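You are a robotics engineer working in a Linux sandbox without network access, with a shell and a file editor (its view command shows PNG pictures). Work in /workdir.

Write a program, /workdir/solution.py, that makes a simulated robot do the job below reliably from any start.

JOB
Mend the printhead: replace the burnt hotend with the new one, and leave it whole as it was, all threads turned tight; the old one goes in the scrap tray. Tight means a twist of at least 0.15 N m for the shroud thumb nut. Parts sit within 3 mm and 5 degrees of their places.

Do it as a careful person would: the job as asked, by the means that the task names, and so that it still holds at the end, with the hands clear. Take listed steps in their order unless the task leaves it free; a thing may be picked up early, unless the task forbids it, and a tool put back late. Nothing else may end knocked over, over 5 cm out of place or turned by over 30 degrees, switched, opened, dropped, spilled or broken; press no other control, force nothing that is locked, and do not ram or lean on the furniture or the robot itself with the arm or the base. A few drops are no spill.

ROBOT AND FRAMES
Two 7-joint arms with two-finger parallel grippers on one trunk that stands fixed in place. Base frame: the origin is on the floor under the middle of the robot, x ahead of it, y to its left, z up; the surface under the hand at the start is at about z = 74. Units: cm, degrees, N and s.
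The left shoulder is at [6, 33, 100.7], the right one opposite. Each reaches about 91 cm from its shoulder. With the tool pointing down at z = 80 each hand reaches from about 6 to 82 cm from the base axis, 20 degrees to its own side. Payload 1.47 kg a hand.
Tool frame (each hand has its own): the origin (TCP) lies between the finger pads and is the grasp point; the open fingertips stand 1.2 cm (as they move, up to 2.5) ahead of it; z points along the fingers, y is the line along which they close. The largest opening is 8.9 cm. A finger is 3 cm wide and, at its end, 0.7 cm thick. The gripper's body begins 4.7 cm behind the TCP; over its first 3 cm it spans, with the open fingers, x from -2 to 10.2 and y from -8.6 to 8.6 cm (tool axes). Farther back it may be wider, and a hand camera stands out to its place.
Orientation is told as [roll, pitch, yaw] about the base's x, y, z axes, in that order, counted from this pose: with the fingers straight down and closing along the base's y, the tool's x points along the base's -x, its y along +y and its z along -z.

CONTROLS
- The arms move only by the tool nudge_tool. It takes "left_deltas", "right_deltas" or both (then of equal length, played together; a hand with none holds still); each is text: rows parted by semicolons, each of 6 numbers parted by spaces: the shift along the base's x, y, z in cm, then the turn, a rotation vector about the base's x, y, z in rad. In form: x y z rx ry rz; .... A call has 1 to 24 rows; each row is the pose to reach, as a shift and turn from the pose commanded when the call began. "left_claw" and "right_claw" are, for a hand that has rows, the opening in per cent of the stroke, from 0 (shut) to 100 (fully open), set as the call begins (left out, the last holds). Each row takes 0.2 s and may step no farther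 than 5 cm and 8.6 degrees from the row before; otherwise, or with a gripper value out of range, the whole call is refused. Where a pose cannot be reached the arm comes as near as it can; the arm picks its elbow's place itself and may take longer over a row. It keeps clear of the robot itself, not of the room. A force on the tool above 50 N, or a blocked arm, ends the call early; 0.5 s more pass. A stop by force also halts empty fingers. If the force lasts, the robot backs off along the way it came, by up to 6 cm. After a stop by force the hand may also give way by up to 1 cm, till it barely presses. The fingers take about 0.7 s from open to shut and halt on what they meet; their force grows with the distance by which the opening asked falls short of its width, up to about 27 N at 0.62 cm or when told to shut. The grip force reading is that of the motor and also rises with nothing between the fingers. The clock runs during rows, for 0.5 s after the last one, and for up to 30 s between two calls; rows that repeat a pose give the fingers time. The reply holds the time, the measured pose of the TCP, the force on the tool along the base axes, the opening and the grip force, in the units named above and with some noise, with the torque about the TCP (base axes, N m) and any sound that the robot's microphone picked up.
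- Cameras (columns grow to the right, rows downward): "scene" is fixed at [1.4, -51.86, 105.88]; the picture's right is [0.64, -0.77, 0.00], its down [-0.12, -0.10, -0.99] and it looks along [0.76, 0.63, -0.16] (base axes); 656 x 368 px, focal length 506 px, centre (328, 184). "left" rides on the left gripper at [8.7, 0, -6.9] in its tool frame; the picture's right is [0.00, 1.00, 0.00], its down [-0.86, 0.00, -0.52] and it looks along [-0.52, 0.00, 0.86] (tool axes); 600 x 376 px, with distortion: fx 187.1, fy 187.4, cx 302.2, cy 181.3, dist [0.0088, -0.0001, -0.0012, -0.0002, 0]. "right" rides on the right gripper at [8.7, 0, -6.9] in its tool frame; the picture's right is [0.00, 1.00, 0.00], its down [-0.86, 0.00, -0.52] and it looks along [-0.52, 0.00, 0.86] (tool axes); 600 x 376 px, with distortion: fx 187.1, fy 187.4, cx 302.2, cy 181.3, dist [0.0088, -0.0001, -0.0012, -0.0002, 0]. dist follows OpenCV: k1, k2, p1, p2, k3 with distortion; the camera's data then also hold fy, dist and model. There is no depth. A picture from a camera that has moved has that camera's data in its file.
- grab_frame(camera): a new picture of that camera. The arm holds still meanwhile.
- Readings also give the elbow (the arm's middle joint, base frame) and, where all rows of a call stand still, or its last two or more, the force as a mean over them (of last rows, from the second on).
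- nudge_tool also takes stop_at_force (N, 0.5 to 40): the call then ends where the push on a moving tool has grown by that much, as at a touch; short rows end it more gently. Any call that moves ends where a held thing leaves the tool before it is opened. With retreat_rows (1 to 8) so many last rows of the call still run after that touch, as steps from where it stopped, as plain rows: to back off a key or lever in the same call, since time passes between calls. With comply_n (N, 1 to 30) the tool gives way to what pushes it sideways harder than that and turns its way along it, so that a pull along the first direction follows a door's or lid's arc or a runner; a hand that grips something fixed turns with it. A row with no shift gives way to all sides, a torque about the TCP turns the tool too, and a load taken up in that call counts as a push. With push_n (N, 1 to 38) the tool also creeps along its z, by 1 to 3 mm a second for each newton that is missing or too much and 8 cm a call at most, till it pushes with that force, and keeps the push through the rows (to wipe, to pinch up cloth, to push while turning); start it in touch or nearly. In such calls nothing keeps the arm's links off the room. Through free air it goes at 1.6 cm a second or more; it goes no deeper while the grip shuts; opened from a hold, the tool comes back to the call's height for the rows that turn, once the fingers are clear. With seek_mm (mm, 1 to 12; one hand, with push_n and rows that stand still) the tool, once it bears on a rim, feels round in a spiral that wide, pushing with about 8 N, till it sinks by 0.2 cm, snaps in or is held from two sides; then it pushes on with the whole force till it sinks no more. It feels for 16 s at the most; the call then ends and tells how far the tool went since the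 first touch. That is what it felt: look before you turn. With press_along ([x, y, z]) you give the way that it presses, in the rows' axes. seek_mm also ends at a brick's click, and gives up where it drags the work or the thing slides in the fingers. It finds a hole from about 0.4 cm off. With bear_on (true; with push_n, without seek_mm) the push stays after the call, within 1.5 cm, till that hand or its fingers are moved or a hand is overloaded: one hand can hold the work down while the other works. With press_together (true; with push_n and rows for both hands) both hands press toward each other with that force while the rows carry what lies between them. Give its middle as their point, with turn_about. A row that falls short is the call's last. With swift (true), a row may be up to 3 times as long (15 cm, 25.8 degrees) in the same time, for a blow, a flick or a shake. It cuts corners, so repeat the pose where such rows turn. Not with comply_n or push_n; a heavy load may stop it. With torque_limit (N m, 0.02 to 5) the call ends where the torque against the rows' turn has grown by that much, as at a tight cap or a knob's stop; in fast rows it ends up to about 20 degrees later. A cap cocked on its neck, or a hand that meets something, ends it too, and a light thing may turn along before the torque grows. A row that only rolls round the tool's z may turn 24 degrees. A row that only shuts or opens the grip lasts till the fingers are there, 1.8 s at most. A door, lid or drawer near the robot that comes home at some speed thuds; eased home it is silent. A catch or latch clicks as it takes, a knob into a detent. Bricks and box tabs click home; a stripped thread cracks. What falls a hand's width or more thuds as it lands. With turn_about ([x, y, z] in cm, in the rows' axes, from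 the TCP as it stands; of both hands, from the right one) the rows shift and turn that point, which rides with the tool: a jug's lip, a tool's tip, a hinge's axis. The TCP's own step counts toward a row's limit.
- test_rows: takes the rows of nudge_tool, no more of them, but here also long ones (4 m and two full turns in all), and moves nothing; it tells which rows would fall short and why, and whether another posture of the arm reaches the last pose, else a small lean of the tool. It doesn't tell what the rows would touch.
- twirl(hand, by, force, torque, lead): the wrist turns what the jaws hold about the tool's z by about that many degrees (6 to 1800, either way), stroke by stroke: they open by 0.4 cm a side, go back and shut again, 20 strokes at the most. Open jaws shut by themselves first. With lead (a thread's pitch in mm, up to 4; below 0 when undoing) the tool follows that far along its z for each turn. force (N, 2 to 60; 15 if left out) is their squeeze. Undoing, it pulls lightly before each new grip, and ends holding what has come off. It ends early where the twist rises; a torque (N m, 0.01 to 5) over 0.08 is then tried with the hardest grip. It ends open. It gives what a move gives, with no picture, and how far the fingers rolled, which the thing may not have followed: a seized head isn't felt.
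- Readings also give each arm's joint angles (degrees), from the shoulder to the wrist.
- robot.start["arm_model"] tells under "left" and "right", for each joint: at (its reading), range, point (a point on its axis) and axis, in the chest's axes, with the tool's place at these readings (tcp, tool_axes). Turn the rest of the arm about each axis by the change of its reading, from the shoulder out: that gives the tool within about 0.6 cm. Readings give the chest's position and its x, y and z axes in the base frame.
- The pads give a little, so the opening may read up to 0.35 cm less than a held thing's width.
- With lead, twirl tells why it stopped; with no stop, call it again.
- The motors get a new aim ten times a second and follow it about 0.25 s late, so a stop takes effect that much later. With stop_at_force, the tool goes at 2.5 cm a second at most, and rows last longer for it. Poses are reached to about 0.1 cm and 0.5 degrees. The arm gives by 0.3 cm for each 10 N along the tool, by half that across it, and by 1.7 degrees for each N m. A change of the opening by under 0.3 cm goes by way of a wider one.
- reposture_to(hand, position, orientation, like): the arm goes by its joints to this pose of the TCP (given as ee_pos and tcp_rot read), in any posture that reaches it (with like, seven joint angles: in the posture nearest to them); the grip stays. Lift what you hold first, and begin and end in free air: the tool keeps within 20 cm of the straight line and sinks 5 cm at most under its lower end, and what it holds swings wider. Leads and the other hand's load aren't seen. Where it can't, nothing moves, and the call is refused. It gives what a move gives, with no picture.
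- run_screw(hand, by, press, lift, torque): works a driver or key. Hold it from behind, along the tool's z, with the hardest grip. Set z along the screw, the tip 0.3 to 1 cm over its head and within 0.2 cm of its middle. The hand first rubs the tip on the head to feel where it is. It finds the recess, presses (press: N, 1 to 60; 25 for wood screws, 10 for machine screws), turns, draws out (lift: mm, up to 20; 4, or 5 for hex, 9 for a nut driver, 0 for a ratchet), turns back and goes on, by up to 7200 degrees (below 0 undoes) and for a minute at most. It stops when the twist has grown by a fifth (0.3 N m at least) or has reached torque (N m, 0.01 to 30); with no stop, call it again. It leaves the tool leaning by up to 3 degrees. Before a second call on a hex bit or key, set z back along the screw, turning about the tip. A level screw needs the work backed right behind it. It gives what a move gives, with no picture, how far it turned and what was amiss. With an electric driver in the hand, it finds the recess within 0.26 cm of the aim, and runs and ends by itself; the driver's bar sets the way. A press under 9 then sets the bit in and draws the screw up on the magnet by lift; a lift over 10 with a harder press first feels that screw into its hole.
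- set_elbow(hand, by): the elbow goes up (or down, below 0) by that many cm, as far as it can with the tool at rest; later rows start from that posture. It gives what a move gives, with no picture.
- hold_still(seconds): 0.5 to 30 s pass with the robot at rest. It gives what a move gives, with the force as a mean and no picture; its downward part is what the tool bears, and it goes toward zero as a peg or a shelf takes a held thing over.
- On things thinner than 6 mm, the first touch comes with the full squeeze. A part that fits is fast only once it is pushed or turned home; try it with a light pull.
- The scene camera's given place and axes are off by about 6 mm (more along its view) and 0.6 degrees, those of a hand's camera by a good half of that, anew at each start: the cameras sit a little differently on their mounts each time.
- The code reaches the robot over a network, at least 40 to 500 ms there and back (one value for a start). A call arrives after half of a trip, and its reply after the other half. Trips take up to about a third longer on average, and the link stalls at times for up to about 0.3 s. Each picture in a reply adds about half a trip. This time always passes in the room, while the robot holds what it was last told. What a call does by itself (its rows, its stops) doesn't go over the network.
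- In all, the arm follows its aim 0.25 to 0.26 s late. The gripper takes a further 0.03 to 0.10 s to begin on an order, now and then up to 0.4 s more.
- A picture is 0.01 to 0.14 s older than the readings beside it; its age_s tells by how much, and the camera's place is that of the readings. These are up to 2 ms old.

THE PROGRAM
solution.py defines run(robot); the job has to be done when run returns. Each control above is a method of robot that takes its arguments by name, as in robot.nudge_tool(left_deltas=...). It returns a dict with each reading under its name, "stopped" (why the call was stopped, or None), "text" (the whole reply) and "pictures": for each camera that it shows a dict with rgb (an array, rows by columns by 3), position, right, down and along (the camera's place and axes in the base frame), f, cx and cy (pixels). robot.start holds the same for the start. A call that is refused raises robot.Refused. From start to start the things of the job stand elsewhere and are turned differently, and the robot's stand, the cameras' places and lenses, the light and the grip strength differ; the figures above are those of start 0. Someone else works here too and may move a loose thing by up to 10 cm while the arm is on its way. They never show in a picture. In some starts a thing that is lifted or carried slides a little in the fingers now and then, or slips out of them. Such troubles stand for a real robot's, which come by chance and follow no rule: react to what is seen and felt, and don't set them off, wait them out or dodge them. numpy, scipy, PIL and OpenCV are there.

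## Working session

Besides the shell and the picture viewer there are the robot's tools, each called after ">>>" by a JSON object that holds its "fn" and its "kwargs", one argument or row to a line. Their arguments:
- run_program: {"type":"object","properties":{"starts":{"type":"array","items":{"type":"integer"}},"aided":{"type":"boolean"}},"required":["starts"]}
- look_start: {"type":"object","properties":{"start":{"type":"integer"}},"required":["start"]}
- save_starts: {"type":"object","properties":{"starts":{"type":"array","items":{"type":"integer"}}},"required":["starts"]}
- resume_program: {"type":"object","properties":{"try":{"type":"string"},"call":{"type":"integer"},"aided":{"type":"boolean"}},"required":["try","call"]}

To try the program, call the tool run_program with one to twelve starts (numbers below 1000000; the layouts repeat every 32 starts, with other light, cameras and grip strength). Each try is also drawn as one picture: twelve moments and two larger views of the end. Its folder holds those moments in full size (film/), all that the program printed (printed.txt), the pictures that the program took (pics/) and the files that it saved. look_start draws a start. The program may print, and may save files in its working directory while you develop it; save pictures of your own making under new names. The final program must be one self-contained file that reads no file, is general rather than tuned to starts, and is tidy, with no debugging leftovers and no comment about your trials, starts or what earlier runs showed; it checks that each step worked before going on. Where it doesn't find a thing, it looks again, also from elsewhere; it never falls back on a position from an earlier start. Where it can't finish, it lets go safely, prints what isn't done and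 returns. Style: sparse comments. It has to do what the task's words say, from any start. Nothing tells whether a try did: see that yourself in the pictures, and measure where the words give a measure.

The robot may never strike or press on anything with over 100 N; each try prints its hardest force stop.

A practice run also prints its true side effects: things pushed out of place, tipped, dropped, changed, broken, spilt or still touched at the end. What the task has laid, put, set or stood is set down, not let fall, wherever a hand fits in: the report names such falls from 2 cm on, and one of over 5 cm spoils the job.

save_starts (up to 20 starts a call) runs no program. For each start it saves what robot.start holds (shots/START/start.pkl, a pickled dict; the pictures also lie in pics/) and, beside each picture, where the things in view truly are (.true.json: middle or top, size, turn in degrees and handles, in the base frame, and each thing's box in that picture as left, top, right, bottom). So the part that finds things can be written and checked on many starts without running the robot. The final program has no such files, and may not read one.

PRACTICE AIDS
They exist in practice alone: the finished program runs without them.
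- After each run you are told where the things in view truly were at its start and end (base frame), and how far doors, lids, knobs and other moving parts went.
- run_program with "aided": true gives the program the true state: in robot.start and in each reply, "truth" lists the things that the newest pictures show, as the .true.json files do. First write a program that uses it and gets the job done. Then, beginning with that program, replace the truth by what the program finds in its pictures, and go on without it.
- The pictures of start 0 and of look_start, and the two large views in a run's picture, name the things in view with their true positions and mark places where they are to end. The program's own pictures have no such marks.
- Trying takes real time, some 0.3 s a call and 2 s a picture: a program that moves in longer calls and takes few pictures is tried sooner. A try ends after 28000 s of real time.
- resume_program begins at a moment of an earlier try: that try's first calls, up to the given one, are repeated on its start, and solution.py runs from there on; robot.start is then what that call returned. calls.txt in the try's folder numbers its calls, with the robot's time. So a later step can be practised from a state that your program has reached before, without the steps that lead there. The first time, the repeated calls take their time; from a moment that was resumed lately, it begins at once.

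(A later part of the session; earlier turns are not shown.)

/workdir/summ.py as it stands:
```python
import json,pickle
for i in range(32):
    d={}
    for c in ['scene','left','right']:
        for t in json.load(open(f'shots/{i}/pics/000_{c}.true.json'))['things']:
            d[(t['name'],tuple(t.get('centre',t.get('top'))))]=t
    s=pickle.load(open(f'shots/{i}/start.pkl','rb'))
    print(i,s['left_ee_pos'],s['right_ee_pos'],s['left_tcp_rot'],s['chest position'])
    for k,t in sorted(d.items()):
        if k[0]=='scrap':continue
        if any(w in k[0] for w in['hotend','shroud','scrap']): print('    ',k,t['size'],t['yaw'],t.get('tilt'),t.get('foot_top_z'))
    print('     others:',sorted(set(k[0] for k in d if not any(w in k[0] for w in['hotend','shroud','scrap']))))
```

```bash
cd /workdir && cat lib0.py && cat t_ba.py && cat vis0.py && cat mont.py && python3 summ.py; nproc; free -g
```

```text
import numpy as np, pickle, time
from scipy.spatial.transform import Rotation as Rot
R0=np.diag([-1.,1.,-1.])
def ori(yaw=0,pitch=0,roll=0):
    return Rot.from_euler('z',yaw,degrees=True).as_matrix()@Rot.from_euler('xy',[roll,pitch],degrees=True).as_matrix()@R0
class Arm:
    def __init__(s,robot,hand):
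        s.r=robot;s.h=hand;s.last=robot.start;s.n=0
    def pose(s):
        return np.array(s.last[s.h+'_ee_pos'],float),Rot.from_euler('xyz',s.last[s.h+'_tcp_rot'],degrees=True).as_matrix()@R0
    def rows(s,rows,claw=None,**kw):
        a={s.h+'_deltas':';'.join(' '.join('%.4f'%v for v in r) for r in rows)}
        if claw is not None:a[s.h+'_claw']=claw
        s.last=s.r.nudge_tool(**a,**kw);return s.last
    def go(s,p,R=None,claw=None,step=3.0,**kw):
        while True:
            p0,Rc=s.pose()
            d=np.array(p,float)-p0
            w=np.zeros(3) if R is None else Rot.from_matrix(R@Rc.T).as_rotvec()
            n=int(max(1,np.ceil(np.linalg.norm(d)/step),np.ceil(np.degrees(np.linalg.norm(w))/8)))
            m=min(n,24)
            s.rows([np.r_[d,w]*(i+1)/n for i in range(m)],claw,**kw)
            if m==n or s.last['stopped']:return s.last
    def show(s,tag=''):
        l=s.last;h=s.h
        ex={k:v for k,v in l.items() if not k.startswith(('left_','right_','chest')) and k not in('text','truth','pictures','time','stopped') and 'joints allow' not in k}
        log(tag,'t',l['time'],l[h+'_ee_pos'],l[h+'_tcp_rot'],'F',l.get(h+'_mean force',l[h+'_ft_force']),'Tz',l[h+'_torque'][2],'w',l[h+'_gripper_width'],'g',l[h+'_grasp_force'],'J7',l[h+'_joint angles'][6],(l['stopped'] or '')[:110],ex or '')
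    def snap(s,name):
        f=s.r.grab_frame(camera=s.h)
        pickle.dump({'pic':f['pictures'][s.h],'state':{k:v for k,v in s.last.items() if k!='pictures'},'f':{k:v for k,v in f.items() if k!='pictures'}},open(name+'.pkl','wb'))
        return f
def truth(robot,name):
    return [t for t in robot.start['truth'] if t['name']==name]

def log(*a):
    with open('log.txt','a') as f: print(*a,file=f)
def tr(f,*names):
    for t in f['truth']:
        if any(n in t['name'] for n in names): log('   ',t['name'],t.get('centre'),t.get('yaw'),t.get('tilt'),t.get('foot_top_z'))
def fine(a,p,R,tol=0.06,n=6):
    for k in range(n):
        q,Rc=a.pose()
        e=np.array(p)-q;w=Rot.from_matrix(R@Rc.T).as_rotvec()
        if np.linalg.norm(e[:2])<tol and abs(e[2])<0.15 and np.degrees(np.linalg.norm(w))<0.7:return
        g=1 if np.linalg.norm(e)>0.25 else 0.6
        a.rows([np.r_[e*g,w*g]])
def down(a,d,f=4,step=0.15,**kw):
    n=int(min(24,np.ceil(d/step)))
    return a.rows([[0,0,-d*(i+1)/n,0,0,0] for i in range(n)],stop_at_force=f,**kw)
def claw(a,c):
    a.rows([[0]*6]*2,claw=c)
def up(a,d,**kw):
    p,R=a.pose();a.go(p+[0,0,d],step=1,**kw)
def look(a,name,*n):
    a.show(name);f=a.snap(name);tr(f,*n);return f
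import glob,pickle,sys
exec(open('src/a_head.py').read()+open('src/b_view.py').read())
def LV(f,mount):
    d=pickle.load(open(f,'rb'));return View(d['pic'],mount,d['state'].get('left_gripper_width',8.85))
for r in sorted(glob.glob('runs/011*')):
    tr=pickle.load(open(r+'/truth.pkl','rb'));c=np.array([t for t in tr if t['name']=='fan shroud'][0]['centre'])
    mount=np.zeros(6);V=[LV(r+'/c%d.pkl'%k,mount) for k in range(9)]
    def feats(x):
        H=Pose(np.array([x[0],x[1],x[2]]),turn('z',x[3]));return H.apply([[0,0,6.5+x[4]],[0,4.8+x[5],7.2],[0,-4.8-x[5],7.2]])
    x=np.array([c[0],c[1],74,0,0,0,0,0,0.])
    for rnd in range(3):
        F=feats(x);obs=[]
        for i,v in enumerate(V):
            for k in range(3):
                m=v.disc(F[k],'hub' if k==0 else 'nut')
                if m is not None:obs.append((i,k,m))
        def res(z):
            F=feats(z[6:]);return np.concatenate([(lambda q:(q-V[i].centre)*(1+z[12])+V[i].centre+z[13:15])(V[i].project(F[k],V[i].camera(z[:6])))-m for i,k,m in obs]+[z[:3]/2,z[3:6]/0.04,z[12:15]*float(sys.argv[1])*np.array([50,1,1])])
        s=least_squares(res,np.r_[mount,x],loss='soft_l1',f_scale=0.3)
        mount[:]=s.x[:6];x=s.x[6:]
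    e=s.fun[:2*len(obs)]
    print(r[9:],len(obs),'rms',e.std().round(2),'max',abs(e).max().round(2),mount[:3].round(2),np.degrees(mount[3:]).round(2),'err',(x[:3]-[c[0],c[1],74]).round(3),x[3:].round(3))
import numpy as np, cv2, pickle
from scipy.spatial.transform import Rotation as Rot
from scipy.optimize import least_squares
def load(f): return pickle.load(open(f,'rb'))['pic']
def cam(p,cal=None):
    A=np.array([p['right'],p['down'],p['along']],float).T
    u,_,v=np.linalg.svd(A);A=u@v
    c=np.array(p['position'],float)
    if cal is not None:
        c=c+A@cal[:3];A=A@Rot.from_rotvec(cal[3:6]).as_matrix()
    return c,A
def proj(p,X,cal=None):
    c,A=cam(p,cal);q=(np.asarray(X,float)-c)@A
    x,y=q[...,0]/q[...,2],q[...,1]/q[...,2]
    k1,k2,p1,p2,k3=p.get('dist',np.zeros(5));r=x*x+y*y;s=1+r*(k1+r*(k2+r*k3))
    return np.stack([p['f']*(x*s+2*p1*x*y+p2*(r+2*x*x))+p['cx'],p.get('fy',p['f'])*(y*s+p1*(r+2*y*y)+2*p2*x*y)+p['cy']],-1)
def rect(p,c,half,res,cal=None,ax=((1,0,0),(0,1,0))):
    h=np.broadcast_to(half,2)
    a=np.arange(-round(h[0]/res),round(h[0]/res)+1)*res;b=np.arange(-round(h[1]/res),round(h[1]/res)+1)*res
    X=np.array(c)+a[:,None,None]*np.array(ax[0])+b[None,:,None]*np.array(ax[1])
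    uv=proj(p,X,cal).astype(np.float32)
    return cv2.remap(p['rgb'],uv[...,0],uv[...,1],cv2.INTER_CUBIC),X
def gridview(p,c,half,cal,res=0.016,gain=1.0,ax=((1,0,0),(0,1,0))):
    im,G=rect(p,c,half,res,cal,ax);im=np.clip(255*(im/255.*gain)**0.6,0,255).astype(np.uint8).copy()
    h=np.broadcast_to(half,2);n0,n1=im.shape[:2]
    for k in range(-int(h[0]),int(h[0])+1):
        r=int(round(n0//2+k/res));im[r,::6]=(0,255,255);cv2.putText(im,str(k),(2,r-2),0,0.45,(255,255,0),1)
    for k in range(-int(h[1]),int(h[1])+1):
        r=int(round(n1//2+k/res));im[::6,r]=(0,255,255);cv2.putText(im,str(k),(r+2,12),0,0.45,(255,255,0),1)
    return im
def sheet(ims,cols,out='v/a.png'):
    h=max(i.shape[0] for i in ims);w=max(i.shape[1] for i in ims)
    W=np.zeros((h*((len(ims)+cols-1)//cols),w*cols,3),np.uint8)
    for j,i in enumerate(ims):W[h*(j//cols):h*(j//cols)+i.shape[0],w*(j%cols):w*(j%cols)+i.shape[1]]=i
    cv2.imwrite(out,W[...,::-1])
import sys,pickle
from PIL import Image
# usage: mont.py out cols scale crop(x0,y0,x1,y1 or -) files...
out,cols,sc,crop=sys.argv[1],int(sys.argv[2]),float(sys.argv[3]),sys.argv[4]
ims=[]
for f in sys.argv[5:]:
    im=Image.fromarray(pickle.load(open(f,'rb'))['pic']['rgb']) if f.endswith('pkl') else Image.open(f).convert('RGB')
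    if crop!='-': im=im.crop(tuple(map(int,crop.split(','))))
    ims.append(im.resize((int(im.width*sc),int(im.height*sc)),Image.BICUBIC))
w=max(i.width for i in ims);h=max(i.height for i in ims)
W=Image.new('RGB',(w*cols,h*((len(ims)+cols-1)//cols)))
for j,im in enumerate(ims):W.paste(im,(w*(j%cols),h*(j//cols)))
W.save(out)
0 [45.35, 18.9, 102.26] [42.76, -17.7, 105.98] [0.0, 0.0, 0.0] [-0.02, 0.0, 100.7]
     ('burnt hotend', (66.2, 5.5, 78.0)) [2.2, 6.4, 2.2] -90.0 0 [76.9, 79.1]
     ('fan shroud', (66.5, 5.5, 79.1)) [11.4, 4.6, 2.8] -90.0 0 [77.7, 80.5]
     ('new hotend', (68.1, 21.1, 75.1)) [2.2, 6.4, 2.2] 43.0 0 [74.0, 76.2]
     ('scrap tray', (75.1, -16.0, 75.4)) [13.0, 10.0, 2.8] -101.0 0 [74.0, 76.8]
     ('shroud thumb nut', (66.5, 0.7, 80.4)) [2.2, 2.2, 1.7] -90.0 0 [79.5, 81.2]
     ('shroud thumb nut', (66.5, 10.3, 80.4)) [2.2, 2.2, 1.7] -90.0 0 [79.5, 81.2]
     others: ['stepper driver module']
1 [41.96, 19.54, 107.53] [42.65, -17.93, 101.33] [0.0, 0.0, 0.0] [-0.02, 0.01, 100.69]
     ('burnt hotend', (66.2, 10.5, 78.0)) [2.2, 6.4, 2.2] -90.0 0 [76.9, 79.1]
     ('fan shroud', (66.5, 10.5, 79.1)) [11.4, 4.6, 2.8] -90.0 0 [77.7, 80.5]
     ('new hotend', (60.5, -6.7, 75.1)) [2.2, 6.4, 2.2] 175.0 0 [74.0, 76.2]
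     ('scrap tray', (76.6, -12.4, 75.4)) [13.0, 10.0, 2.8] -91.0 0 [74.0, 76.8]
     ('shroud thumb nut', (66.5, 5.7, 80.4)) [2.2, 2.2, 1.7] -90.0 0 [79.5, 81.2]
     ('shroud thumb nut', (66.5, 15.3, 80.4)) [2.2, 2.2, 1.7] -90.0 0 [79.5, 81.2]
     others: []
2 [33.87, 19.63, 111.29] [38.0, -9.52, 107.74] [0.0, 0.0, 0.0] [0.01, -0.0, 100.69]
     ('burnt hotend', (66.2, 10.5, 78.0)) [2.2, 6.4, 2.2] -90.0 0 [76.9, 79.1]
     ('fan shroud', (66.5, 10.5, 79.1)) [11.4, 4.6, 2.8] -90.0 0 [77.7, 80.5]
     ('new hotend', (58.0, 1.0, 75.1)) [2.2, 6.4, 2.2] 20.0 0 [74.0, 76.2]
     ('scrap tray', (62.5, -15.6, 75.4)) [13.0, 10.0, 2.8] -106.0 0 [74.0, 76.8]
     ('shroud thumb nut', (66.5, 5.7, 80.4)) [2.2, 2.2, 1.7] -90.0 0 [79.5, 81.2]
     ('shroud thumb nut', (66.5, 15.3, 80.4)) [2.2, 2.2, 1.7] -90.0 0 [79.5, 81.2]
     others: []
3 [34.48, 18.6, 110.55] [38.45, -7.38, 107.57] [0.0, 0.0, 0.0] [-0.01, -0.0, 100.7]
     ('burnt hotend', (71.2, 15.5, 78.0)) [2.2, 6.4, 2.2] -90.0 0 [76.9, 79.1]
     ('fan shroud', (71.5, 15.5, 79.1)) [11.4, 4.6, 2.8] -90.0 0 [77.7, 80.5]
     ('new hotend', (56.2, -9.7, 75.1)) [2.2, 6.4, 2.2] -150.0 0 [74.0, 76.2]
     ('shroud thumb nut', (71.5, 10.7, 80.4)) [2.2, 2.2, 1.7] -90.0 0 [79.5, 81.2]
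     ('shroud thumb nut', (71.5, 20.3, 80.4)) [2.2, 2.2, 1.7] -90.0 0 [79.5, 81.2]
     others: []
4 [44.14, 27.58, 108.53] [43.34, -16.27, 106.03] [0.0, 0.0, 0.0] [-0.01, 0.01, 100.71]
     ('burnt hotend', (71.2, 15.5, 78.0)) [2.2, 6.4, 2.2] -90.0 0 [76.9, 79.1]
     ('fan shroud', (71.5, 15.5, 79.1)) [11.4, 4.6, 2.8] -90.0 0 [77.7, 80.5]
     ('new hotend', (57.9, -6.4, 75.1)) [2.2, 6.4, 2.2] 38.0 0 [74.0, 76.2]
     ('scrap tray', (73.2, -10.2, 75.4)) [13.0, 10.0, 2.8] -78.0 0 [74.0, 76.8]
     ('shroud thumb nut', (71.5, 10.7, 80.4)) [2.2, 2.2, 1.7] -90.0 0 [79.5, 81.2]
     ('shroud thumb nut', (71.5, 20.3, 80.4)) [2.2, 2.2, 1.7] -90.0 0 [79.5, 81.2]
     others: []
5 [38.67, 25.44, 106.17] [36.99, -12.87, 109.42] [0.0, 0.0, 0.0] [0.01, 0.02, 100.71]
     ('burnt hotend', (71.2, 15.5, 78.0)) [2.2, 6.4, 2.2] -90.0 0 [76.9, 79.1]
     ('fan shroud', (71.5, 15.5, 79.1)) [11.4, 4.6, 2.8] -90.0 0 [77.7, 80.5]
     ('new hotend', (59.5, -8.5, 75.1)) [2.2, 6.4, 2.2] 30.0 0 [74.0, 76.2]
     ('shroud thumb nut', (71.5, 10.7, 80.4)) [2.2, 2.2, 1.7] -90.0 0 [79.5, 81.2]
     ('shroud thumb nut', (71.5, 20.3, 80.4)) [2.2, 2.2, 1.7] -90.0 0 [79.5, 81.2]
     others: []
6 [37.86, 10.02, 107.45] [48.42, -31.33, 101.04] [0.0, 0.0, 0.0] [-0.02, 0.02, 100.72]
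     ('burnt hotend', (66.2, 0.5, 78.0)) [2.2, 6.4, 2.2] -90.0 0 [76.9, 79.1]
     ('fan shroud', (66.5, 0.5, 79.1)) [11.4, 4.6, 2.8] -90.0 0 [77.7, 80.5]
     ('new hotend', (56.5, -19.3, 75.1)) [2.2, 6.4, 2.2] 137.0 0 [74.0, 76.2]
     ('scrap tray', (75.2, -23.7, 75.4)) [13.0, 10.0, 2.8] -111.0 0 [74.0, 76.8]
     ('shroud thumb nut', (66.5, -4.3, 80.4)) [2.2, 2.2, 1.7] -90.0 0 [79.5, 81.2]
     ('shroud thumb nut', (66.5, 5.3, 80.4)) [2.2, 2.2, 1.7] -90.0 0 [79.5, 81.2]
     others: []
7 [43.2, 16.58, 107.0] [43.0, -17.11, 102.95] [0.0, 0.0, 0.0] [-0.0, 0.0, 100.7]
     ('burnt hotend', (66.2, 10.5, 78.0)) [2.2, 6.4, 2.2] -90.0 0 [76.9, 79.1]
     ('fan shroud', (66.5, 10.5, 79.1)) [11.4, 4.6, 2.8] -90.0 0 [77.7, 80.5]
     ('new hotend', (61.9, -16.8, 75.1)) [2.2, 6.4, 2.2] -42.0 0 [74.0, 76.2]
     ('shroud thumb nut', (66.5, 5.7, 80.4)) [2.2, 2.2, 1.7] -90.0 0 [79.5, 81.2]
     ('shroud thumb nut', (66.5, 15.3, 80.4)) [2.2, 2.2, 1.7] -90.0 0 [79.5, 81.2]
     others: []
8 [40.82, 21.81, 107.96] [44.84, -11.44, 101.43] [0.0, 0.0, 0.0] [0.0, -0.01, 100.7]
     ('burnt hotend', (66.2, 15.5, 78.0)) [2.2, 6.4, 2.2] -90.0 0 [76.9, 79.1]
     ('fan shroud', (66.5, 15.5, 79.1)) [11.4, 4.6, 2.8] -90.0 0 [77.7, 80.5]
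     ('new hotend', (70.5, 6.6, 75.2)) [2.2, 6.4, 2.2] -169.0 4 [73.9, 76.5]
     ('scrap tray', (65.5, -5.5, 75.4)) [13.0, 10.0, 2.8] -88.0 0 [74.0, 76.8]
     ('shroud thumb nut', (66.5, 10.7, 80.4)) [2.2, 2.2, 1.7] -90.0 0 [79.5, 81.2]
     ('shroud thumb nut', (66.5, 20.3, 80.4)) [2.2, 2.2, 1.7] -90.0 0 [79.5, 81.2]
     others: []
9 [42.23, 18.87, 103.4] [37.32, -11.82, 107.32] [0.0, 0.0, 0.0] [0.0, -0.0, 100.7]
     ('burnt hotend', (66.2, 5.5, 78.0)) [2.2, 6.4, 2.2] -90.0 0 [76.9, 79.1]
     ('fan shroud', (66.5, 5.5, 79.1)) [11.4, 4.6, 2.8] -90.0 0 [77.7, 80.5]
     ('new hotend', (60.5, -6.0, 75.1)) [2.2, 6.4, 2.2] 22.0 0 [74.0, 76.2]
     ('scrap tray', (60.9, -23.3, 75.4)) [13.0, 10.0, 2.8] -28.0 0 [74.0, 76.8]
     ('shroud thumb nut', (66.5, 0.7, 80.4)) [2.2, 2.2, 1.7] -90.0 0 [79.5, 81.2]
     ('shroud thumb nut', (66.5, 10.3, 80.4)) [2.2, 2.2, 1.7] -90.0 0 [79.5, 81.2]
     others: []
10 [35.75, 29.44, 110.76] [38.58, -6.82, 108.84] [0.0, 0.0, 0.0] [-0.01, -0.01, 100.69]
     ('burnt hotend', (71.2, 20.5, 78.0)) [2.2, 6.4, 2.2] -90.0 0 [76.9, 79.1]
     ('fan shroud', (71.5, 20.5, 79.1)) [11.4, 4.6, 2.8] -90.0 0 [77.7, 80.5]
     ('new hotend', (70.7, 34.6, 75.1)) [2.2, 6.4, 2.2] 62.0 0 [74.0, 76.2]
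     ('scrap tray', (67.3, -0.9, 75.4)) [13.0, 10.0, 2.8] -43.0 0 [74.0, 76.8]
     ('shroud thumb nut', (71.5, 15.7, 80.4)) [2.2, 2.2, 1.7] -90.0 0 [79.5, 81.2]
     ('shroud thumb nut', (71.5, 25.3, 80.4)) [2.2, 2.2, 1.7] -90.0 0 [79.5, 81.2]
     others: []
11 [45.94, 22.57, 103.6] [42.6, -18.11, 104.91] [0.0, 0.0, 0.1] [-0.01, 0.03, 100.69]
     ('burnt hotend', (66.2, 10.5, 78.0)) [2.2, 6.4, 2.2] -90.0 0 [76.9, 79.1]
     ('fan shroud', (66.5, 10.5, 79.1)) [11.4, 4.6, 2.8] -90.0 0 [77.7, 80.5]
     ('new hotend', (61.5, -15.3, 75.1)) [2.2, 6.4, 2.2] 1.0 0 [74.0, 76.2]
     ('shroud thumb nut', (66.5, 5.7, 80.4)) [2.2, 2.2, 1.7] -90.0 0 [79.5, 81.2]
     ('shroud thumb nut', (66.5, 15.3, 80.4)) [2.2, 2.2, 1.7] -90.0 0 [79.5, 81.2]
     others: ['leaflet']
12 [38.84, 25.14, 110.33] [37.75, -10.45, 108.77] [0.0, -0.1, 0.1] [0.0, 0.0, 100.7]
     ('burnt hotend', (66.2, 10.5, 78.0)) [2.2, 6.4, 2.2] -90.0 0 [76.9, 79.1]
     ('fan shroud', (66.5, 10.5, 79.1)) [11.4, 4.6, 2.8] -90.0 0 [77.7, 80.5]
     ('new hotend', (61.0, 24.5, 75.1)) [2.2, 6.4, 2.2] -146.0 0 [74.0, 76.2]
     ('scrap tray', (61.5, -8.0, 75.4)) [13.0, 10.0, 2.8] 170.0 0 [74.0, 76.8]
     ('shroud thumb nut', (66.5, 5.7, 80.4)) [2.2, 2.2, 1.7] -90.0 0 [79.5, 81.2]
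     ('shroud thumb nut', (66.5, 15.3, 80.4)) [2.2, 2.2, 1.7] -90.0 0 [79.5, 81.2]
     others: []
13 [41.12, 21.19, 105.28] [40.91, -21.6, 109.58] [0.0, 0.0, 0.0] [0.01, 0.01, 100.68]
     ('burnt hotend', (66.2, 5.5, 78.0)) [2.2, 6.4, 2.2] -90.0 0 [76.9, 79.1]
     ('fan shroud', (66.5, 5.5, 79.1)) [11.4, 4.6, 2.8] -90.0 0 [77.7, 80.5]
     ('new hotend', (60.4, -8.1, 75.1)) [2.2, 6.4, 2.2] 0.0 0 [74.0, 76.2]
     ('shroud thumb nut', (66.5, 0.7, 80.4)) [2.2, 2.2, 1.7] -90.0 0 [79.5, 81.2]
     ('shroud thumb nut', (66.5, 10.3, 80.4)) [2.2, 2.2, 1.7] -90.0 0 [79.5, 81.2]
     others: ['stepper driver module']
14 [46.53, 31.15, 104.91] [37.49, -11.28, 110.62] [0.0, 0.0, 0.0] [-0.01, -0.02, 100.72]
     ('burnt hotend', (66.2, 10.5, 78.0)) [2.2, 6.4, 2.2] -90.0 0 [76.9, 79.1]
     ('fan shroud', (66.5, 10.5, 79.1)) [11.4, 4.6, 2.8] -90.0 0 [77.7, 80.5]
     ('new hotend', (63.8, 24.7, 75.1)) [2.2, 6.4, 2.2] -160.0 0 [74.0, 76.2]
     ('shroud thumb nut', (66.5, 5.7, 80.4)) [2.2, 2.2, 1.7] -90.0 0 [79.5, 81.2]
     ('shroud thumb nut', (66.5, 15.3, 80.4)) [2.2, 2.2, 1.7] -90.0 0 [79.5, 81.2]
     others: ['bed relay', 'flat fuse', 'stepper driver module']
15 [35.24, 17.07, 109.68] [41.65, -20.18, 107.06] [0.0, 0.0, 0.0] [-0.01, -0.01, 100.7]
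     ('burnt hotend', (66.2, 5.5, 78.0)) [2.2, 6.4, 2.2] -90.0 0 [76.9, 79.1]
     ('fan shroud', (66.5, 5.5, 79.1)) [11.4, 4.6, 2.8] -90.0 0 [77.7, 80.5]
     ('new hotend', (52.8, -1.4, 75.1)) [2.2, 6.4, 2.2] 108.0 0 [74.0, 76.2]
     ('scrap tray', (64.4, -13.8, 75.4)) [13.0, 10.0, 2.8] -81.0 0 [74.0, 76.8]
     ('shroud thumb nut', (66.5, 0.7, 80.4)) [2.2, 2.2, 1.7] -90.0 0 [79.5, 81.2]
     ('shroud thumb nut', (66.5, 10.3, 80.4)) [2.2, 2.2, 1.7] -90.0 0 [79.5, 81.2]
     others: []
16 [38.9, 25.04, 104.9] [44.42, -12.95, 104.91] [0.0, -0.1, 0.1] [0.0, 0.01, 100.72]
     ('burnt hotend', (66.2, 15.5, 78.0)) [2.2, 6.4, 2.2] -90.0 0 [76.9, 79.1]
     ('fan shroud', (66.5, 15.5, 79.1)) [11.4, 4.6, 2.8] -90.0 0 [77.7, 80.5]
     ('new hotend', (57.4, 27.3, 75.1)) [2.2, 6.4, 2.2] -114.0 0 [74.0, 76.2]
     ('scrap tray', (57.6, -7.9, 75.4)) [13.0, 10.0, 2.8] 114.0 0 [74.0, 76.8]
     ('shroud thumb nut', (66.5, 10.7, 80.4)) [2.2, 2.2, 1.7] -90.0 0 [79.5, 81.2]
     ('shroud thumb nut', (66.5, 20.3, 80.4)) [2.2, 2.2, 1.7] -90.0 0 [79.5, 81.2]
     others: []
17 [42.68, 17.84, 105.44] [42.8, -17.69, 104.35] [0.0, 0.0, 0.0] [-0.01, -0.02, 100.69]
     ('burnt hotend', (66.2, 0.5, 78.0)) [2.2, 6.4, 2.2] -90.0 0 [76.9, 79.1]
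     ('fan shroud', (66.5, 0.5, 79.1)) [11.4, 4.6, 2.8] -90.0 0 [77.7, 80.5]
     ('new hotend', (57.0, -3.5, 75.1)) [2.2, 6.4, 2.2] 41.0 0 [74.0, 76.2]
     ('scrap tray', (62.1, -18.3, 75.4)) [13.0, 10.0, 2.8] -40.0 0 [74.0, 76.8]
     ('shroud thumb nut', (66.5, -4.3, 80.4)) [2.2, 2.2, 1.7] -90.0 0 [79.5, 81.2]
     ('shroud thumb nut', (66.5, 5.3, 80.4)) [2.2, 2.2, 1.7] -90.0 0 [79.5, 81.2]
     others: ['flat fuse', 'stepper driver module']
18 [43.57, 15.6, 106.61] [39.45, -24.15, 107.03] [0.0, 0.0, 0.0] [-0.01, -0.0, 100.7]
     ('burnt hotend', (66.2, 0.5, 78.0)) [2.2, 6.4, 2.2] -90.0 0 [76.9, 79.1]
     ('fan shroud', (66.5, 0.5, 79.1)) [11.4, 4.6, 2.8] -90.0 0 [77.7, 80.5]
     ('new hotend', (58.6, -18.0, 75.1)) [2.2, 6.4, 2.2] -102.0 0 [74.0, 76.2]
     ('shroud thumb nut', (66.5, -4.3, 80.4)) [2.2, 2.2, 1.7] -90.0 0 [79.5, 81.2]
     ('shroud thumb nut', (66.5, 5.3, 80.4)) [2.2, 2.2, 1.7] -90.0 0 [79.5, 81.2]
     others: []
19 [41.15, 21.21, 104.05] [45.18, -9.99, 105.1] [0.0, -0.1, 0.0] [0.01, -0.01, 100.69]
     ('burnt hotend', (66.2, 10.5, 78.0)) [2.2, 6.4, 2.2] -90.0 0 [76.9, 79.1]
     ('fan shroud', (66.5, 10.5, 79.1)) [11.4, 4.6, 2.8] -90.0 0 [77.7, 80.5]
     ('new hotend', (52.0, 9.5, 75.1)) [2.2, 6.4, 2.2] 144.0 0 [74.0, 76.2]
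     ('scrap tray', (61.9, -14.5, 75.4)) [13.0, 10.0, 2.8] -69.0 0 [74.0, 76.8]
     ('shroud thumb nut', (66.5, 5.7, 80.4)) [2.2, 2.2, 1.7] -90.0 0 [79.5, 81.2]
     ('shroud thumb nut', (66.5, 15.3, 80.4)) [2.2, 2.2, 1.7] -90.0 0 [79.5, 81.2]
     others: []
20 [41.58, 39.0, 101.57] [46.2, -2.6, 106.47] [0.0, 0.0, 0.0] [0.01, -0.01, 100.69]
     ('burnt hotend', (71.2, 20.5, 78.0)) [2.2, 6.4, 2.2] -90.0 0 [76.9, 79.1]
     ('fan shroud', (71.5, 20.5, 79.1)) [11.4, 4.6, 2.8] -90.0 0 [77.7, 80.5]
     ('new hotend', (60.0, 26.9, 75.1)) [2.2, 6.4, 2.2] -157.0 0 [74.0, 76.2]
     ('scrap tray', (64.8, 1.3, 75.4)) [13.0, 10.0, 2.8] -59.0 0 [74.0, 76.8]
     ('shroud thumb nut', (71.5, 15.7, 80.4)) [2.2, 2.2, 1.7] -90.0 0 [79.5, 81.2]
     ('shroud thumb nut', (71.5, 25.3, 80.4)) [2.2, 2.2, 1.7] -90.0 0 [79.5, 81.2]
     others: ['flat fuse', 'stepper driver module']
21 [41.32, 20.87, 108.58] [43.04, -17.04, 105.36] [0.0, 0.0, 0.0] [0.02, 0.01, 100.69]
     ('burnt hotend', (66.2, 10.5, 78.0)) [2.2, 6.4, 2.2] -90.0 0 [76.9, 79.1]
     ('fan shroud', (66.5, 10.5, 79.1)) [11.4, 4.6, 2.8] -90.0 0 [77.7, 80.5]
     ('new hotend', (70.3, 0.5, 75.2)) [2.2, 6.4, 2.2] 19.0 3 [73.9, 76.4]
     ('scrap tray', (75.4, -13.9, 75.4)) [13.0, 10.0, 2.8] -115.0 0 [74.0, 76.8]
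     ('shroud thumb nut', (66.5, 5.7, 80.4)) [2.2, 2.2, 1.7] -90.0 0 [79.5, 81.2]
     ('shroud thumb nut', (66.5, 15.3, 80.4)) [2.2, 2.2, 1.7] -90.0 0 [79.5, 81.2]
     others: []
22 [39.46, 24.19, 107.91] [37.26, -12.05, 107.62] [0.0, 0.0, 0.0] [-0.01, 0.0, 100.72]
     ('burnt hotend', (66.2, 10.5, 78.0)) [2.2, 6.4, 2.2] -90.0 0 [76.9, 79.1]
     ('fan shroud', (66.5, 10.5, 79.1)) [11.4, 4.6, 2.8] -90.0 0 [77.7, 80.5]
     ('new hotend', (62.5, -5.3, 75.1)) [2.2, 6.4, 2.2] -98.0 0 [74.0, 76.2]
     ('shroud thumb nut', (66.5, 5.7, 80.4)) [2.2, 2.2, 1.7] -90.0 0 [79.5, 81.2]
     ('shroud thumb nut', (66.5, 15.3, 80.4)) [2.2, 2.2, 1.7] -90.0 0 [79.5, 81.2]
     others: []
23 [45.65, 21.68, 106.16] [43.88, -14.71, 104.72] [0.0, 0.0, 0.1] [-0.0, 0.01, 100.71]
     ('burnt hotend', (66.2, 10.5, 78.0)) [2.2, 6.4, 2.2] -90.0 0 [76.9, 79.1]
     ('fan shroud', (66.5, 10.5, 79.1)) [11.4, 4.6, 2.8] -90.0 0 [77.7, 80.5]
     ('new hotend', (55.5, 4.9, 75.1)) [2.2, 6.4, 2.2] -92.0 0 [74.0, 76.2]
     ('scrap tray', (60.3, -14.4, 75.4)) [13.0, 10.0, 2.8] -39.0 0 [74.0, 76.8]
     ('shroud thumb nut', (66.5, 5.7, 80.4)) [2.2, 2.2, 1.7] -90.0 0 [79.5, 81.2]
     ('shroud thumb nut', (66.5, 15.3, 80.4)) [2.2, 2.2, 1.7] -90.0 0 [79.5, 81.2]
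     others: []
24 [33.78, 19.83, 111.15] [38.97, -3.82, 107.67] [0.0, 0.0, 0.1] [-0.01, -0.01, 100.72]
     ('burnt hotend', (71.2, 20.5, 78.0)) [2.2, 6.4, 2.2] -90.0 0 [76.9, 79.1]
     ('fan shroud', (71.5, 20.5, 79.1)) [11.4, 4.6, 2.8] -90.0 0 [77.7, 80.5]
     ('new hotend', (59.7, -1.7, 75.1)) [2.2, 6.4, 2.2] -30.0 0 [74.0, 76.2]
     ('shroud thumb nut', (71.5, 15.7, 80.4)) [2.2, 2.2, 1.7] -90.0 0 [79.5, 81.2]
     ('shroud thumb nut', (71.5, 25.3, 80.4)) [2.2, 2.2, 1.7] -90.0 0 [79.5, 81.2]
     others: []
25 [40.06, 23.19, 110.56] [44.81, -11.53, 102.3] [0.0, -0.1, 0.0] [0.01, 0.0, 100.7]
     ('burnt hotend', (71.2, 20.5, 78.0)) [2.2, 6.4, 2.2] -90.0 0 [76.9, 79.1]
     ('fan shroud', (71.5, 20.5, 79.1)) [11.4, 4.6, 2.8] -90.0 0 [77.7, 80.5]
     ('new hotend', (58.4, -4.6, 75.1)) [2.2, 6.4, 2.2] -65.0 0 [74.0, 76.2]
     ('scrap tray', (77.4, -1.8, 75.4)) [13.0, 10.0, 2.8] -128.0 0 [74.0, 76.8]
     ('shroud thumb nut', (71.5, 15.7, 80.4)) [2.2, 2.2, 1.7] -90.0 0 [79.5, 81.2]
     ('shroud thumb nut', (71.5, 25.3, 80.4)) [2.2, 2.2, 1.7] -90.0 0 [79.5, 81.2]
     others: []
26 [47.55, 43.43, 106.9] [46.28, -1.27, 108.74] [0.0, 0.0, 0.0] [0.01, -0.0, 100.7]
     ('burnt hotend', (71.2, 20.5, 78.0)) [2.2, 6.4, 2.2] -90.0 0 [76.9, 79.1]
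     ('fan shroud', (71.5, 20.5, 79.1)) [11.4, 4.6, 2.8] -90.0 0 [77.7, 80.5]
     ('new hotend', (63.7, 33.2, 75.1)) [2.2, 6.4, 2.2] 53.0 0 [74.0, 76.2]
     ('scrap tray', (63.6, 1.6, 75.4)) [13.0, 10.0, 2.8] 153.0 0 [74.0, 76.8]
     ('shroud thumb nut', (71.5, 15.7, 80.4)) [2.2, 2.2, 1.7] -90.0 0 [79.5, 81.2]
     ('shroud thumb nut', (71.5, 25.3, 80.4)) [2.2, 2.2, 1.7] -90.0 0 [79.5, 81.2]
     others: ['bed relay', 'flat fuse', 'stepper driver module']
27 [38.83, 25.13, 106.83] [37.99, -9.43, 107.27] [0.0, -0.1, 0.0] [0.0, -0.02, 100.7]
     ('burnt hotend', (66.2, 10.5, 78.0)) [2.2, 6.4, 2.2] -90.0 0 [76.9, 79.1]
     ('fan shroud', (66.5, 10.5, 79.1)) [11.4, 4.6, 2.8] -90.0 0 [77.7, 80.5]
     ('new hotend', (65.0, 24.8, 75.1)) [2.2, 6.4, 2.2] 12.0 0 [74.0, 76.2]
     ('shroud thumb nut', (66.5, 5.7, 80.4)) [2.2, 2.2, 1.7] -90.0 0 [79.5, 81.2]
     ('shroud thumb nut', (66.5, 15.3, 80.4)) [2.2, 2.2, 1.7] -90.0 0 [79.5, 81.2]
     others: []
28 [34.71, 18.15, 110.8] [37.9, -9.88, 109.77] [0.0, 0.0, 0.0] [-0.01, 0.01, 100.7]
     ('burnt hotend', (66.2, 15.5, 78.0)) [2.2, 6.4, 2.2] -90.0 0 [76.9, 79.1]
     ('fan shroud', (66.5, 15.5, 79.1)) [11.4, 4.6, 2.8] -90.0 0 [77.7, 80.5]
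     ('new hotend', (56.6, 4.9, 75.1)) [2.2, 6.4, 2.2] -137.0 0 [74.0, 76.2]
     ('shroud thumb nut', (66.5, 10.7, 80.4)) [2.2, 2.2, 1.7] -90.0 0 [79.5, 81.2]
     ('shroud thumb nut', (66.5, 20.3, 80.4)) [2.2, 2.2, 1.7] -90.0 0 [79.5, 81.2]
     others: []
29 [42.19, 18.99, 106.38] [44.03, -14.2, 105.98] [0.0, 0.0, 0.0] [0.01, 0.0, 100.7]
     ('burnt hotend', (66.2, 5.5, 78.0)) [2.2, 6.4, 2.2] -90.0 0 [76.9, 79.1]
     ('fan shroud', (66.5, 5.5, 79.1)) [11.4, 4.6, 2.8] -90.0 0 [77.7, 80.5]
     ('new hotend', (49.0, -14.3, 75.1)) [2.2, 6.4, 2.2] -179.0 0 [74.0, 76.2]
     ('scrap tray', (61.4, -11.5, 75.4)) [13.0, 10.0, 2.8] 82.0 0 [74.0, 76.8]
     ('shroud thumb nut', (66.5, 0.7, 80.4)) [2.2, 2.2, 1.7] -90.0 0 [79.5, 81.2]
     ('shroud thumb nut', (66.5, 10.3, 80.4)) [2.2, 2.2, 1.7] -90.0 0 [79.5, 81.2]
     others: []
30 [40.25, 36.1, 107.64] [45.14, -10.19, 100.98] [0.0, 0.0, 0.1] [-0.0, 0.01, 100.7]
     ('burnt hotend', (66.2, 20.5, 78.0)) [2.2, 6.4, 2.2] -90.0 0 [76.9, 79.1]
     ('fan shroud', (66.5, 20.5, 79.1)) [11.4, 4.6, 2.8] -90.0 0 [77.7, 80.5]
     ('new hotend', (63.8, 33.5, 75.1)) [2.2, 6.4, 2.2] 50.0 0 [74.0, 76.2]
     ('scrap tray', (78.9, -2.8, 75.4)) [13.0, 10.0, 2.8] -70.0 0 [74.0, 76.8]
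     ('shroud thumb nut', (66.5, 15.7, 80.4)) [2.2, 2.2, 1.7] -90.0 0 [79.5, 81.2]
     ('shroud thumb nut', (66.5, 25.3, 80.4)) [2.2, 2.2, 1.7] -90.0 0 [79.5, 81.2]
     others: []
31 [43.04, 17.0, 103.42] [43.16, -16.7, 102.61] [0.0, 0.0, 0.0] [0.01, -0.0, 100.71]
     ('burnt hotend', (66.2, 5.5, 78.0)) [2.2, 6.4, 2.2] -90.0 0 [76.9, 79.1]
     ('fan shroud', (66.5, 5.5, 79.1)) [11.4, 4.6, 2.8] -90.0 0 [77.7, 80.5]
     ('new hotend', (74.7, 5.3, 75.1)) [2.2, 6.4, 2.2] 146.0 0 [74.0, 76.2]
     ('scrap tray', (57.5, -17.2, 75.4)) [13.0, 10.0, 2.8] -76.0 0 [74.0, 76.8]
     ('shroud thumb nut', (66.5, 0.7, 80.4)) [2.2, 2.2, 1.7] -90.0 0 [79.5, 81.2]
     ('shroud thumb nut', (66.5, 10.3, 80.4)) [2.2, 2.2, 1.7] -90.0 0 [79.5, 81.2]
     others: []
2
               total        used        free      shared  buff/cache   available
Mem:               3           0           3           0           0           3
Swap:              0           0           0
```

```bash
cd /workdir && python3 mont.py v/a.png 3 1.0 - runs/011_start1/s[lr].pkl runs/011_start3/s[lr].pkl runs/011_start6/s[lr].pkl runs/011_start8/s[lr].pkl runs/011_start10/s[lr].pkl runs/011_start13/s[lr].pkl; ls runs/*; cat shots/14/pics/*left*.true.json | head -80
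```

```text
runs/003_start0:
calls.txt
film
film.png
pics
printed.txt
solution.py
v0.pkl
v1.pkl
v2.pkl
v3.pkl
v4.pkl
v5.pkl
v6.pkl
v7.pkl
v8.pkl
v9.pkl

runs/004_start0:
calls.txt
f0.pkl
f100.pkl
f22.pkl
f35.pkl
f50.pkl
f70.pkl
film
film.png
n0.pkl
n1.pkl
n2.pkl
pics
printed.txt
solution.py

runs/005_start0:
calls.txt
film
film.png
log.txt
n0.pkl
n1.pkl
n2.pkl
n3.pkl
n4.pkl
n5.pkl
pics
printed.txt
solution.py
up.pkl
up2.pkl
up3.pkl

runs/006_start0:
calls.txt
film
film.png
log.txt
pics
printed.txt
solution.py

runs/007_start0:
calls.txt
film
film.png
h0.pkl
h1.pkl
h2.pkl
h3.pkl
h4.pkl
h5.pkl
log.txt
p0.pkl
p1.pkl
p2.pkl
pics
printed.txt
q0.pkl
q1.pkl
q2.pkl
s0.pkl
s1.pkl
s2.pkl
s3.pkl
s4.pkl
s5.pkl
solution.py

runs/008_start0:
b0.pkl
b1.pkl
b2.pkl
b3.pkl
b4.pkl
c0.pkl
c1.pkl
c2.pkl
c3.pkl
calls.txt
film
film.png
log.txt
n0.pkl
n1.pkl
n2.pkl
n3.pkl
n4.pkl
n5.pkl
pics
printed.txt
solution.py

runs/009_start0:
b0.pkl
b1.pkl
b2.pkl
b3.pkl
b4.pkl
calls.txt
film
film.png
log.txt
n10.pkl
n2.pkl
n3.pkl
n4.pkl
n5.pkl
n6.pkl
n7.pkl
n8.pkl
n9.pkl
pics
printed.txt
s0.pkl
s1.pkl
s2.pkl
solution.py

runs/010_start0:
a0.pkl
a1.pkl
b0.pkl
b1.pkl
c0.pkl
c1.pkl
calls.txt
d0.pkl
d1.pkl
e0.pkl
e1.pkl
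f0.pkl
f1.pkl
film
film.png
log.txt
pics
printed.txt
s3.pkl
solution.py

runs/011_start1:
c0.pkl
c1.pkl
c2.pkl
c3.pkl
c4.pkl
c5.pkl
c6.pkl
c7.pkl
c8.pkl
calls.txt
film
film.png
log.txt
pics
printed.txt
sl.pkl
solution.py
sr.pkl
truth.pkl

runs/011_start10:
c0.pkl
c1.pkl
c2.pkl
c3.pkl
c4.pkl
c5.pkl
c6.pkl
c7.pkl
c8.pkl
calls.txt
film
film.png
log.txt
pics
printed.txt
sl.pkl
solution.py
sr.pkl
truth.pkl

runs/011_start13:
c0.pkl
c1.pkl
c2.pkl
c3.pkl
c4.pkl
c5.pkl
c6.pkl
c7.pkl
c8.pkl
calls.txt
film
film.png
log.txt
pics
printed.txt
sl.pkl
solution.py
sr.pkl
truth.pkl

runs/011_start3:
c0.pkl
c1.pkl
c2.pkl
c3.pkl
c4.pkl
c5.pkl
c6.pkl
c7.pkl
c8.pkl
calls.txt
film
film.png
log.txt
pics
printed.txt
sl.pkl
solution.py
sr.pkl
truth.pkl

runs/011_start6:
c0.pkl
c1.pkl
c2.pkl
c3.pkl
c4.pkl
c5.pkl
c6.pkl
c7.pkl
c8.pkl
calls.txt
film
film.png
log.txt
pics
printed.txt
sl.pkl
solution.py
sr.pkl
truth.pkl

runs/011_start8:
c0.pkl
c1.pkl
c2.pkl
c3.pkl
c4.pkl
c5.pkl
c6.pkl
c7.pkl
c8.pkl
calls.txt
film
film.png
log.txt
pics
printed.txt
sl.pkl
solution.py
sr.pkl
truth.pkl

runs/012_start0:
calls.txt
d.pkl
film
film.png
log.txt
nut0.pkl
nut1.pkl
pics
printed.txt
rel.pkl
seek.pkl
solution.py

runs/013_start0:
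calls.txt
e.pkl
film
film.png
log.txt
pics
printed.txt
solution.py

runs/014_start0:
calls.txt
e.pkl
film
film.png
log.txt
pics
printed.txt
solution.py
u.pkl
{"time_s": 0.0, "things": [{"name": "new hotend", "centre": [63.8, 24.7, 75.1], "size": [2.2, 6.4, 2.2], "yaw": -160.0, "tilt": 0, "foot_top_z": [74.0, 76.2], "box": [262, 188, 287, 203]}, {"name": "fan shroud", "centre": [66.5, 10.5, 79.1], "size": [11.4, 4.6, 2.8], "yaw": -90.0, "tilt": 0, "foot_top_z": [77.7, 80.5], "box": [183, 204, 236, 223]}, {"name": "shroud thumb nut", "centre": [66.5, 15.3, 80.4], "size": [2.2, 2.2, 1.7], "yaw": -90.0, "tilt": 0, "foot_top_z": [79.5, 81.2], "box": [224, 214, 235, 225]}, {"name": "shroud thumb nut", "centre": [66.5, 5.7, 80.4], "size": [2.2, 2.2, 1.7], "yaw": -90.0, "tilt": 0, "foot_top_z": [79.5, 81.2], "box": [179, 214, 192, 225]}, {"name": "burnt hotend", "centre": [66.2, 10.5, 78.0], "size": [2.2, 6.4, 2.2], "yaw": -90.0, "tilt": 0, "foot_top_z": [76.9, 79.1], "box": [205, 199, 217, 207]}, {"name": "scrap", "top": [65.6, -16.7, 74.4], "size": [12.4, 9.4], "yaw": -158.0}, {"name": "stepper driver module", "centre": [48.4, 60.0, 75.9], "size": [2.0, 1.5, 2.3], "yaw": 90.0, "tilt": 0, "foot_top_z": [74.7, 77.0], "box": [442, 126, 459, 136]}, {"name": "stepper driver module", "centre": [44.2, 60.0, 75.9], "size": [2.0, 1.5, 2.3], "yaw": -90.0, "tilt": 0, "foot_top_z": [74.7, 77.0], "box": [451, 103, 472, 113]}, {"name": "flat fuse", "centre": [52.6, 60.0, 75.7], "size": [1.9, 0.6, 1.9], "yaw": -90.0, "tilt": 0, "foot_top_z": [74.7, 76.6], "box": [436, 150, 450, 155]}, {"name": "stepper driver module", "centre": [44.2, 64.5, 75.9], "size": [2.0, 1.5, 2.3], "yaw": 90.0, "tilt": 0, "foot_top_z": [74.7, 77.0], "box": [476, 103, 495, 113]}, {"name": "stepper driver module", "centre":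 [48.4, 64.5, 75.9], "size": [2.0, 1.5, 2.3], "yaw": -90.0, "tilt": 0, "foot_top_z": [74.7, 77.0], "box": [466, 126, 486, 136]}, {"name": "bed relay", "centre": [52.6, 64.5, 76.0], "size": [1.9, 1.6, 2.6], "yaw": -90.0, "tilt": 0, "foot_top_z": [74.7, 77.3], "box": [456, 147, 476, 158]}]}
```

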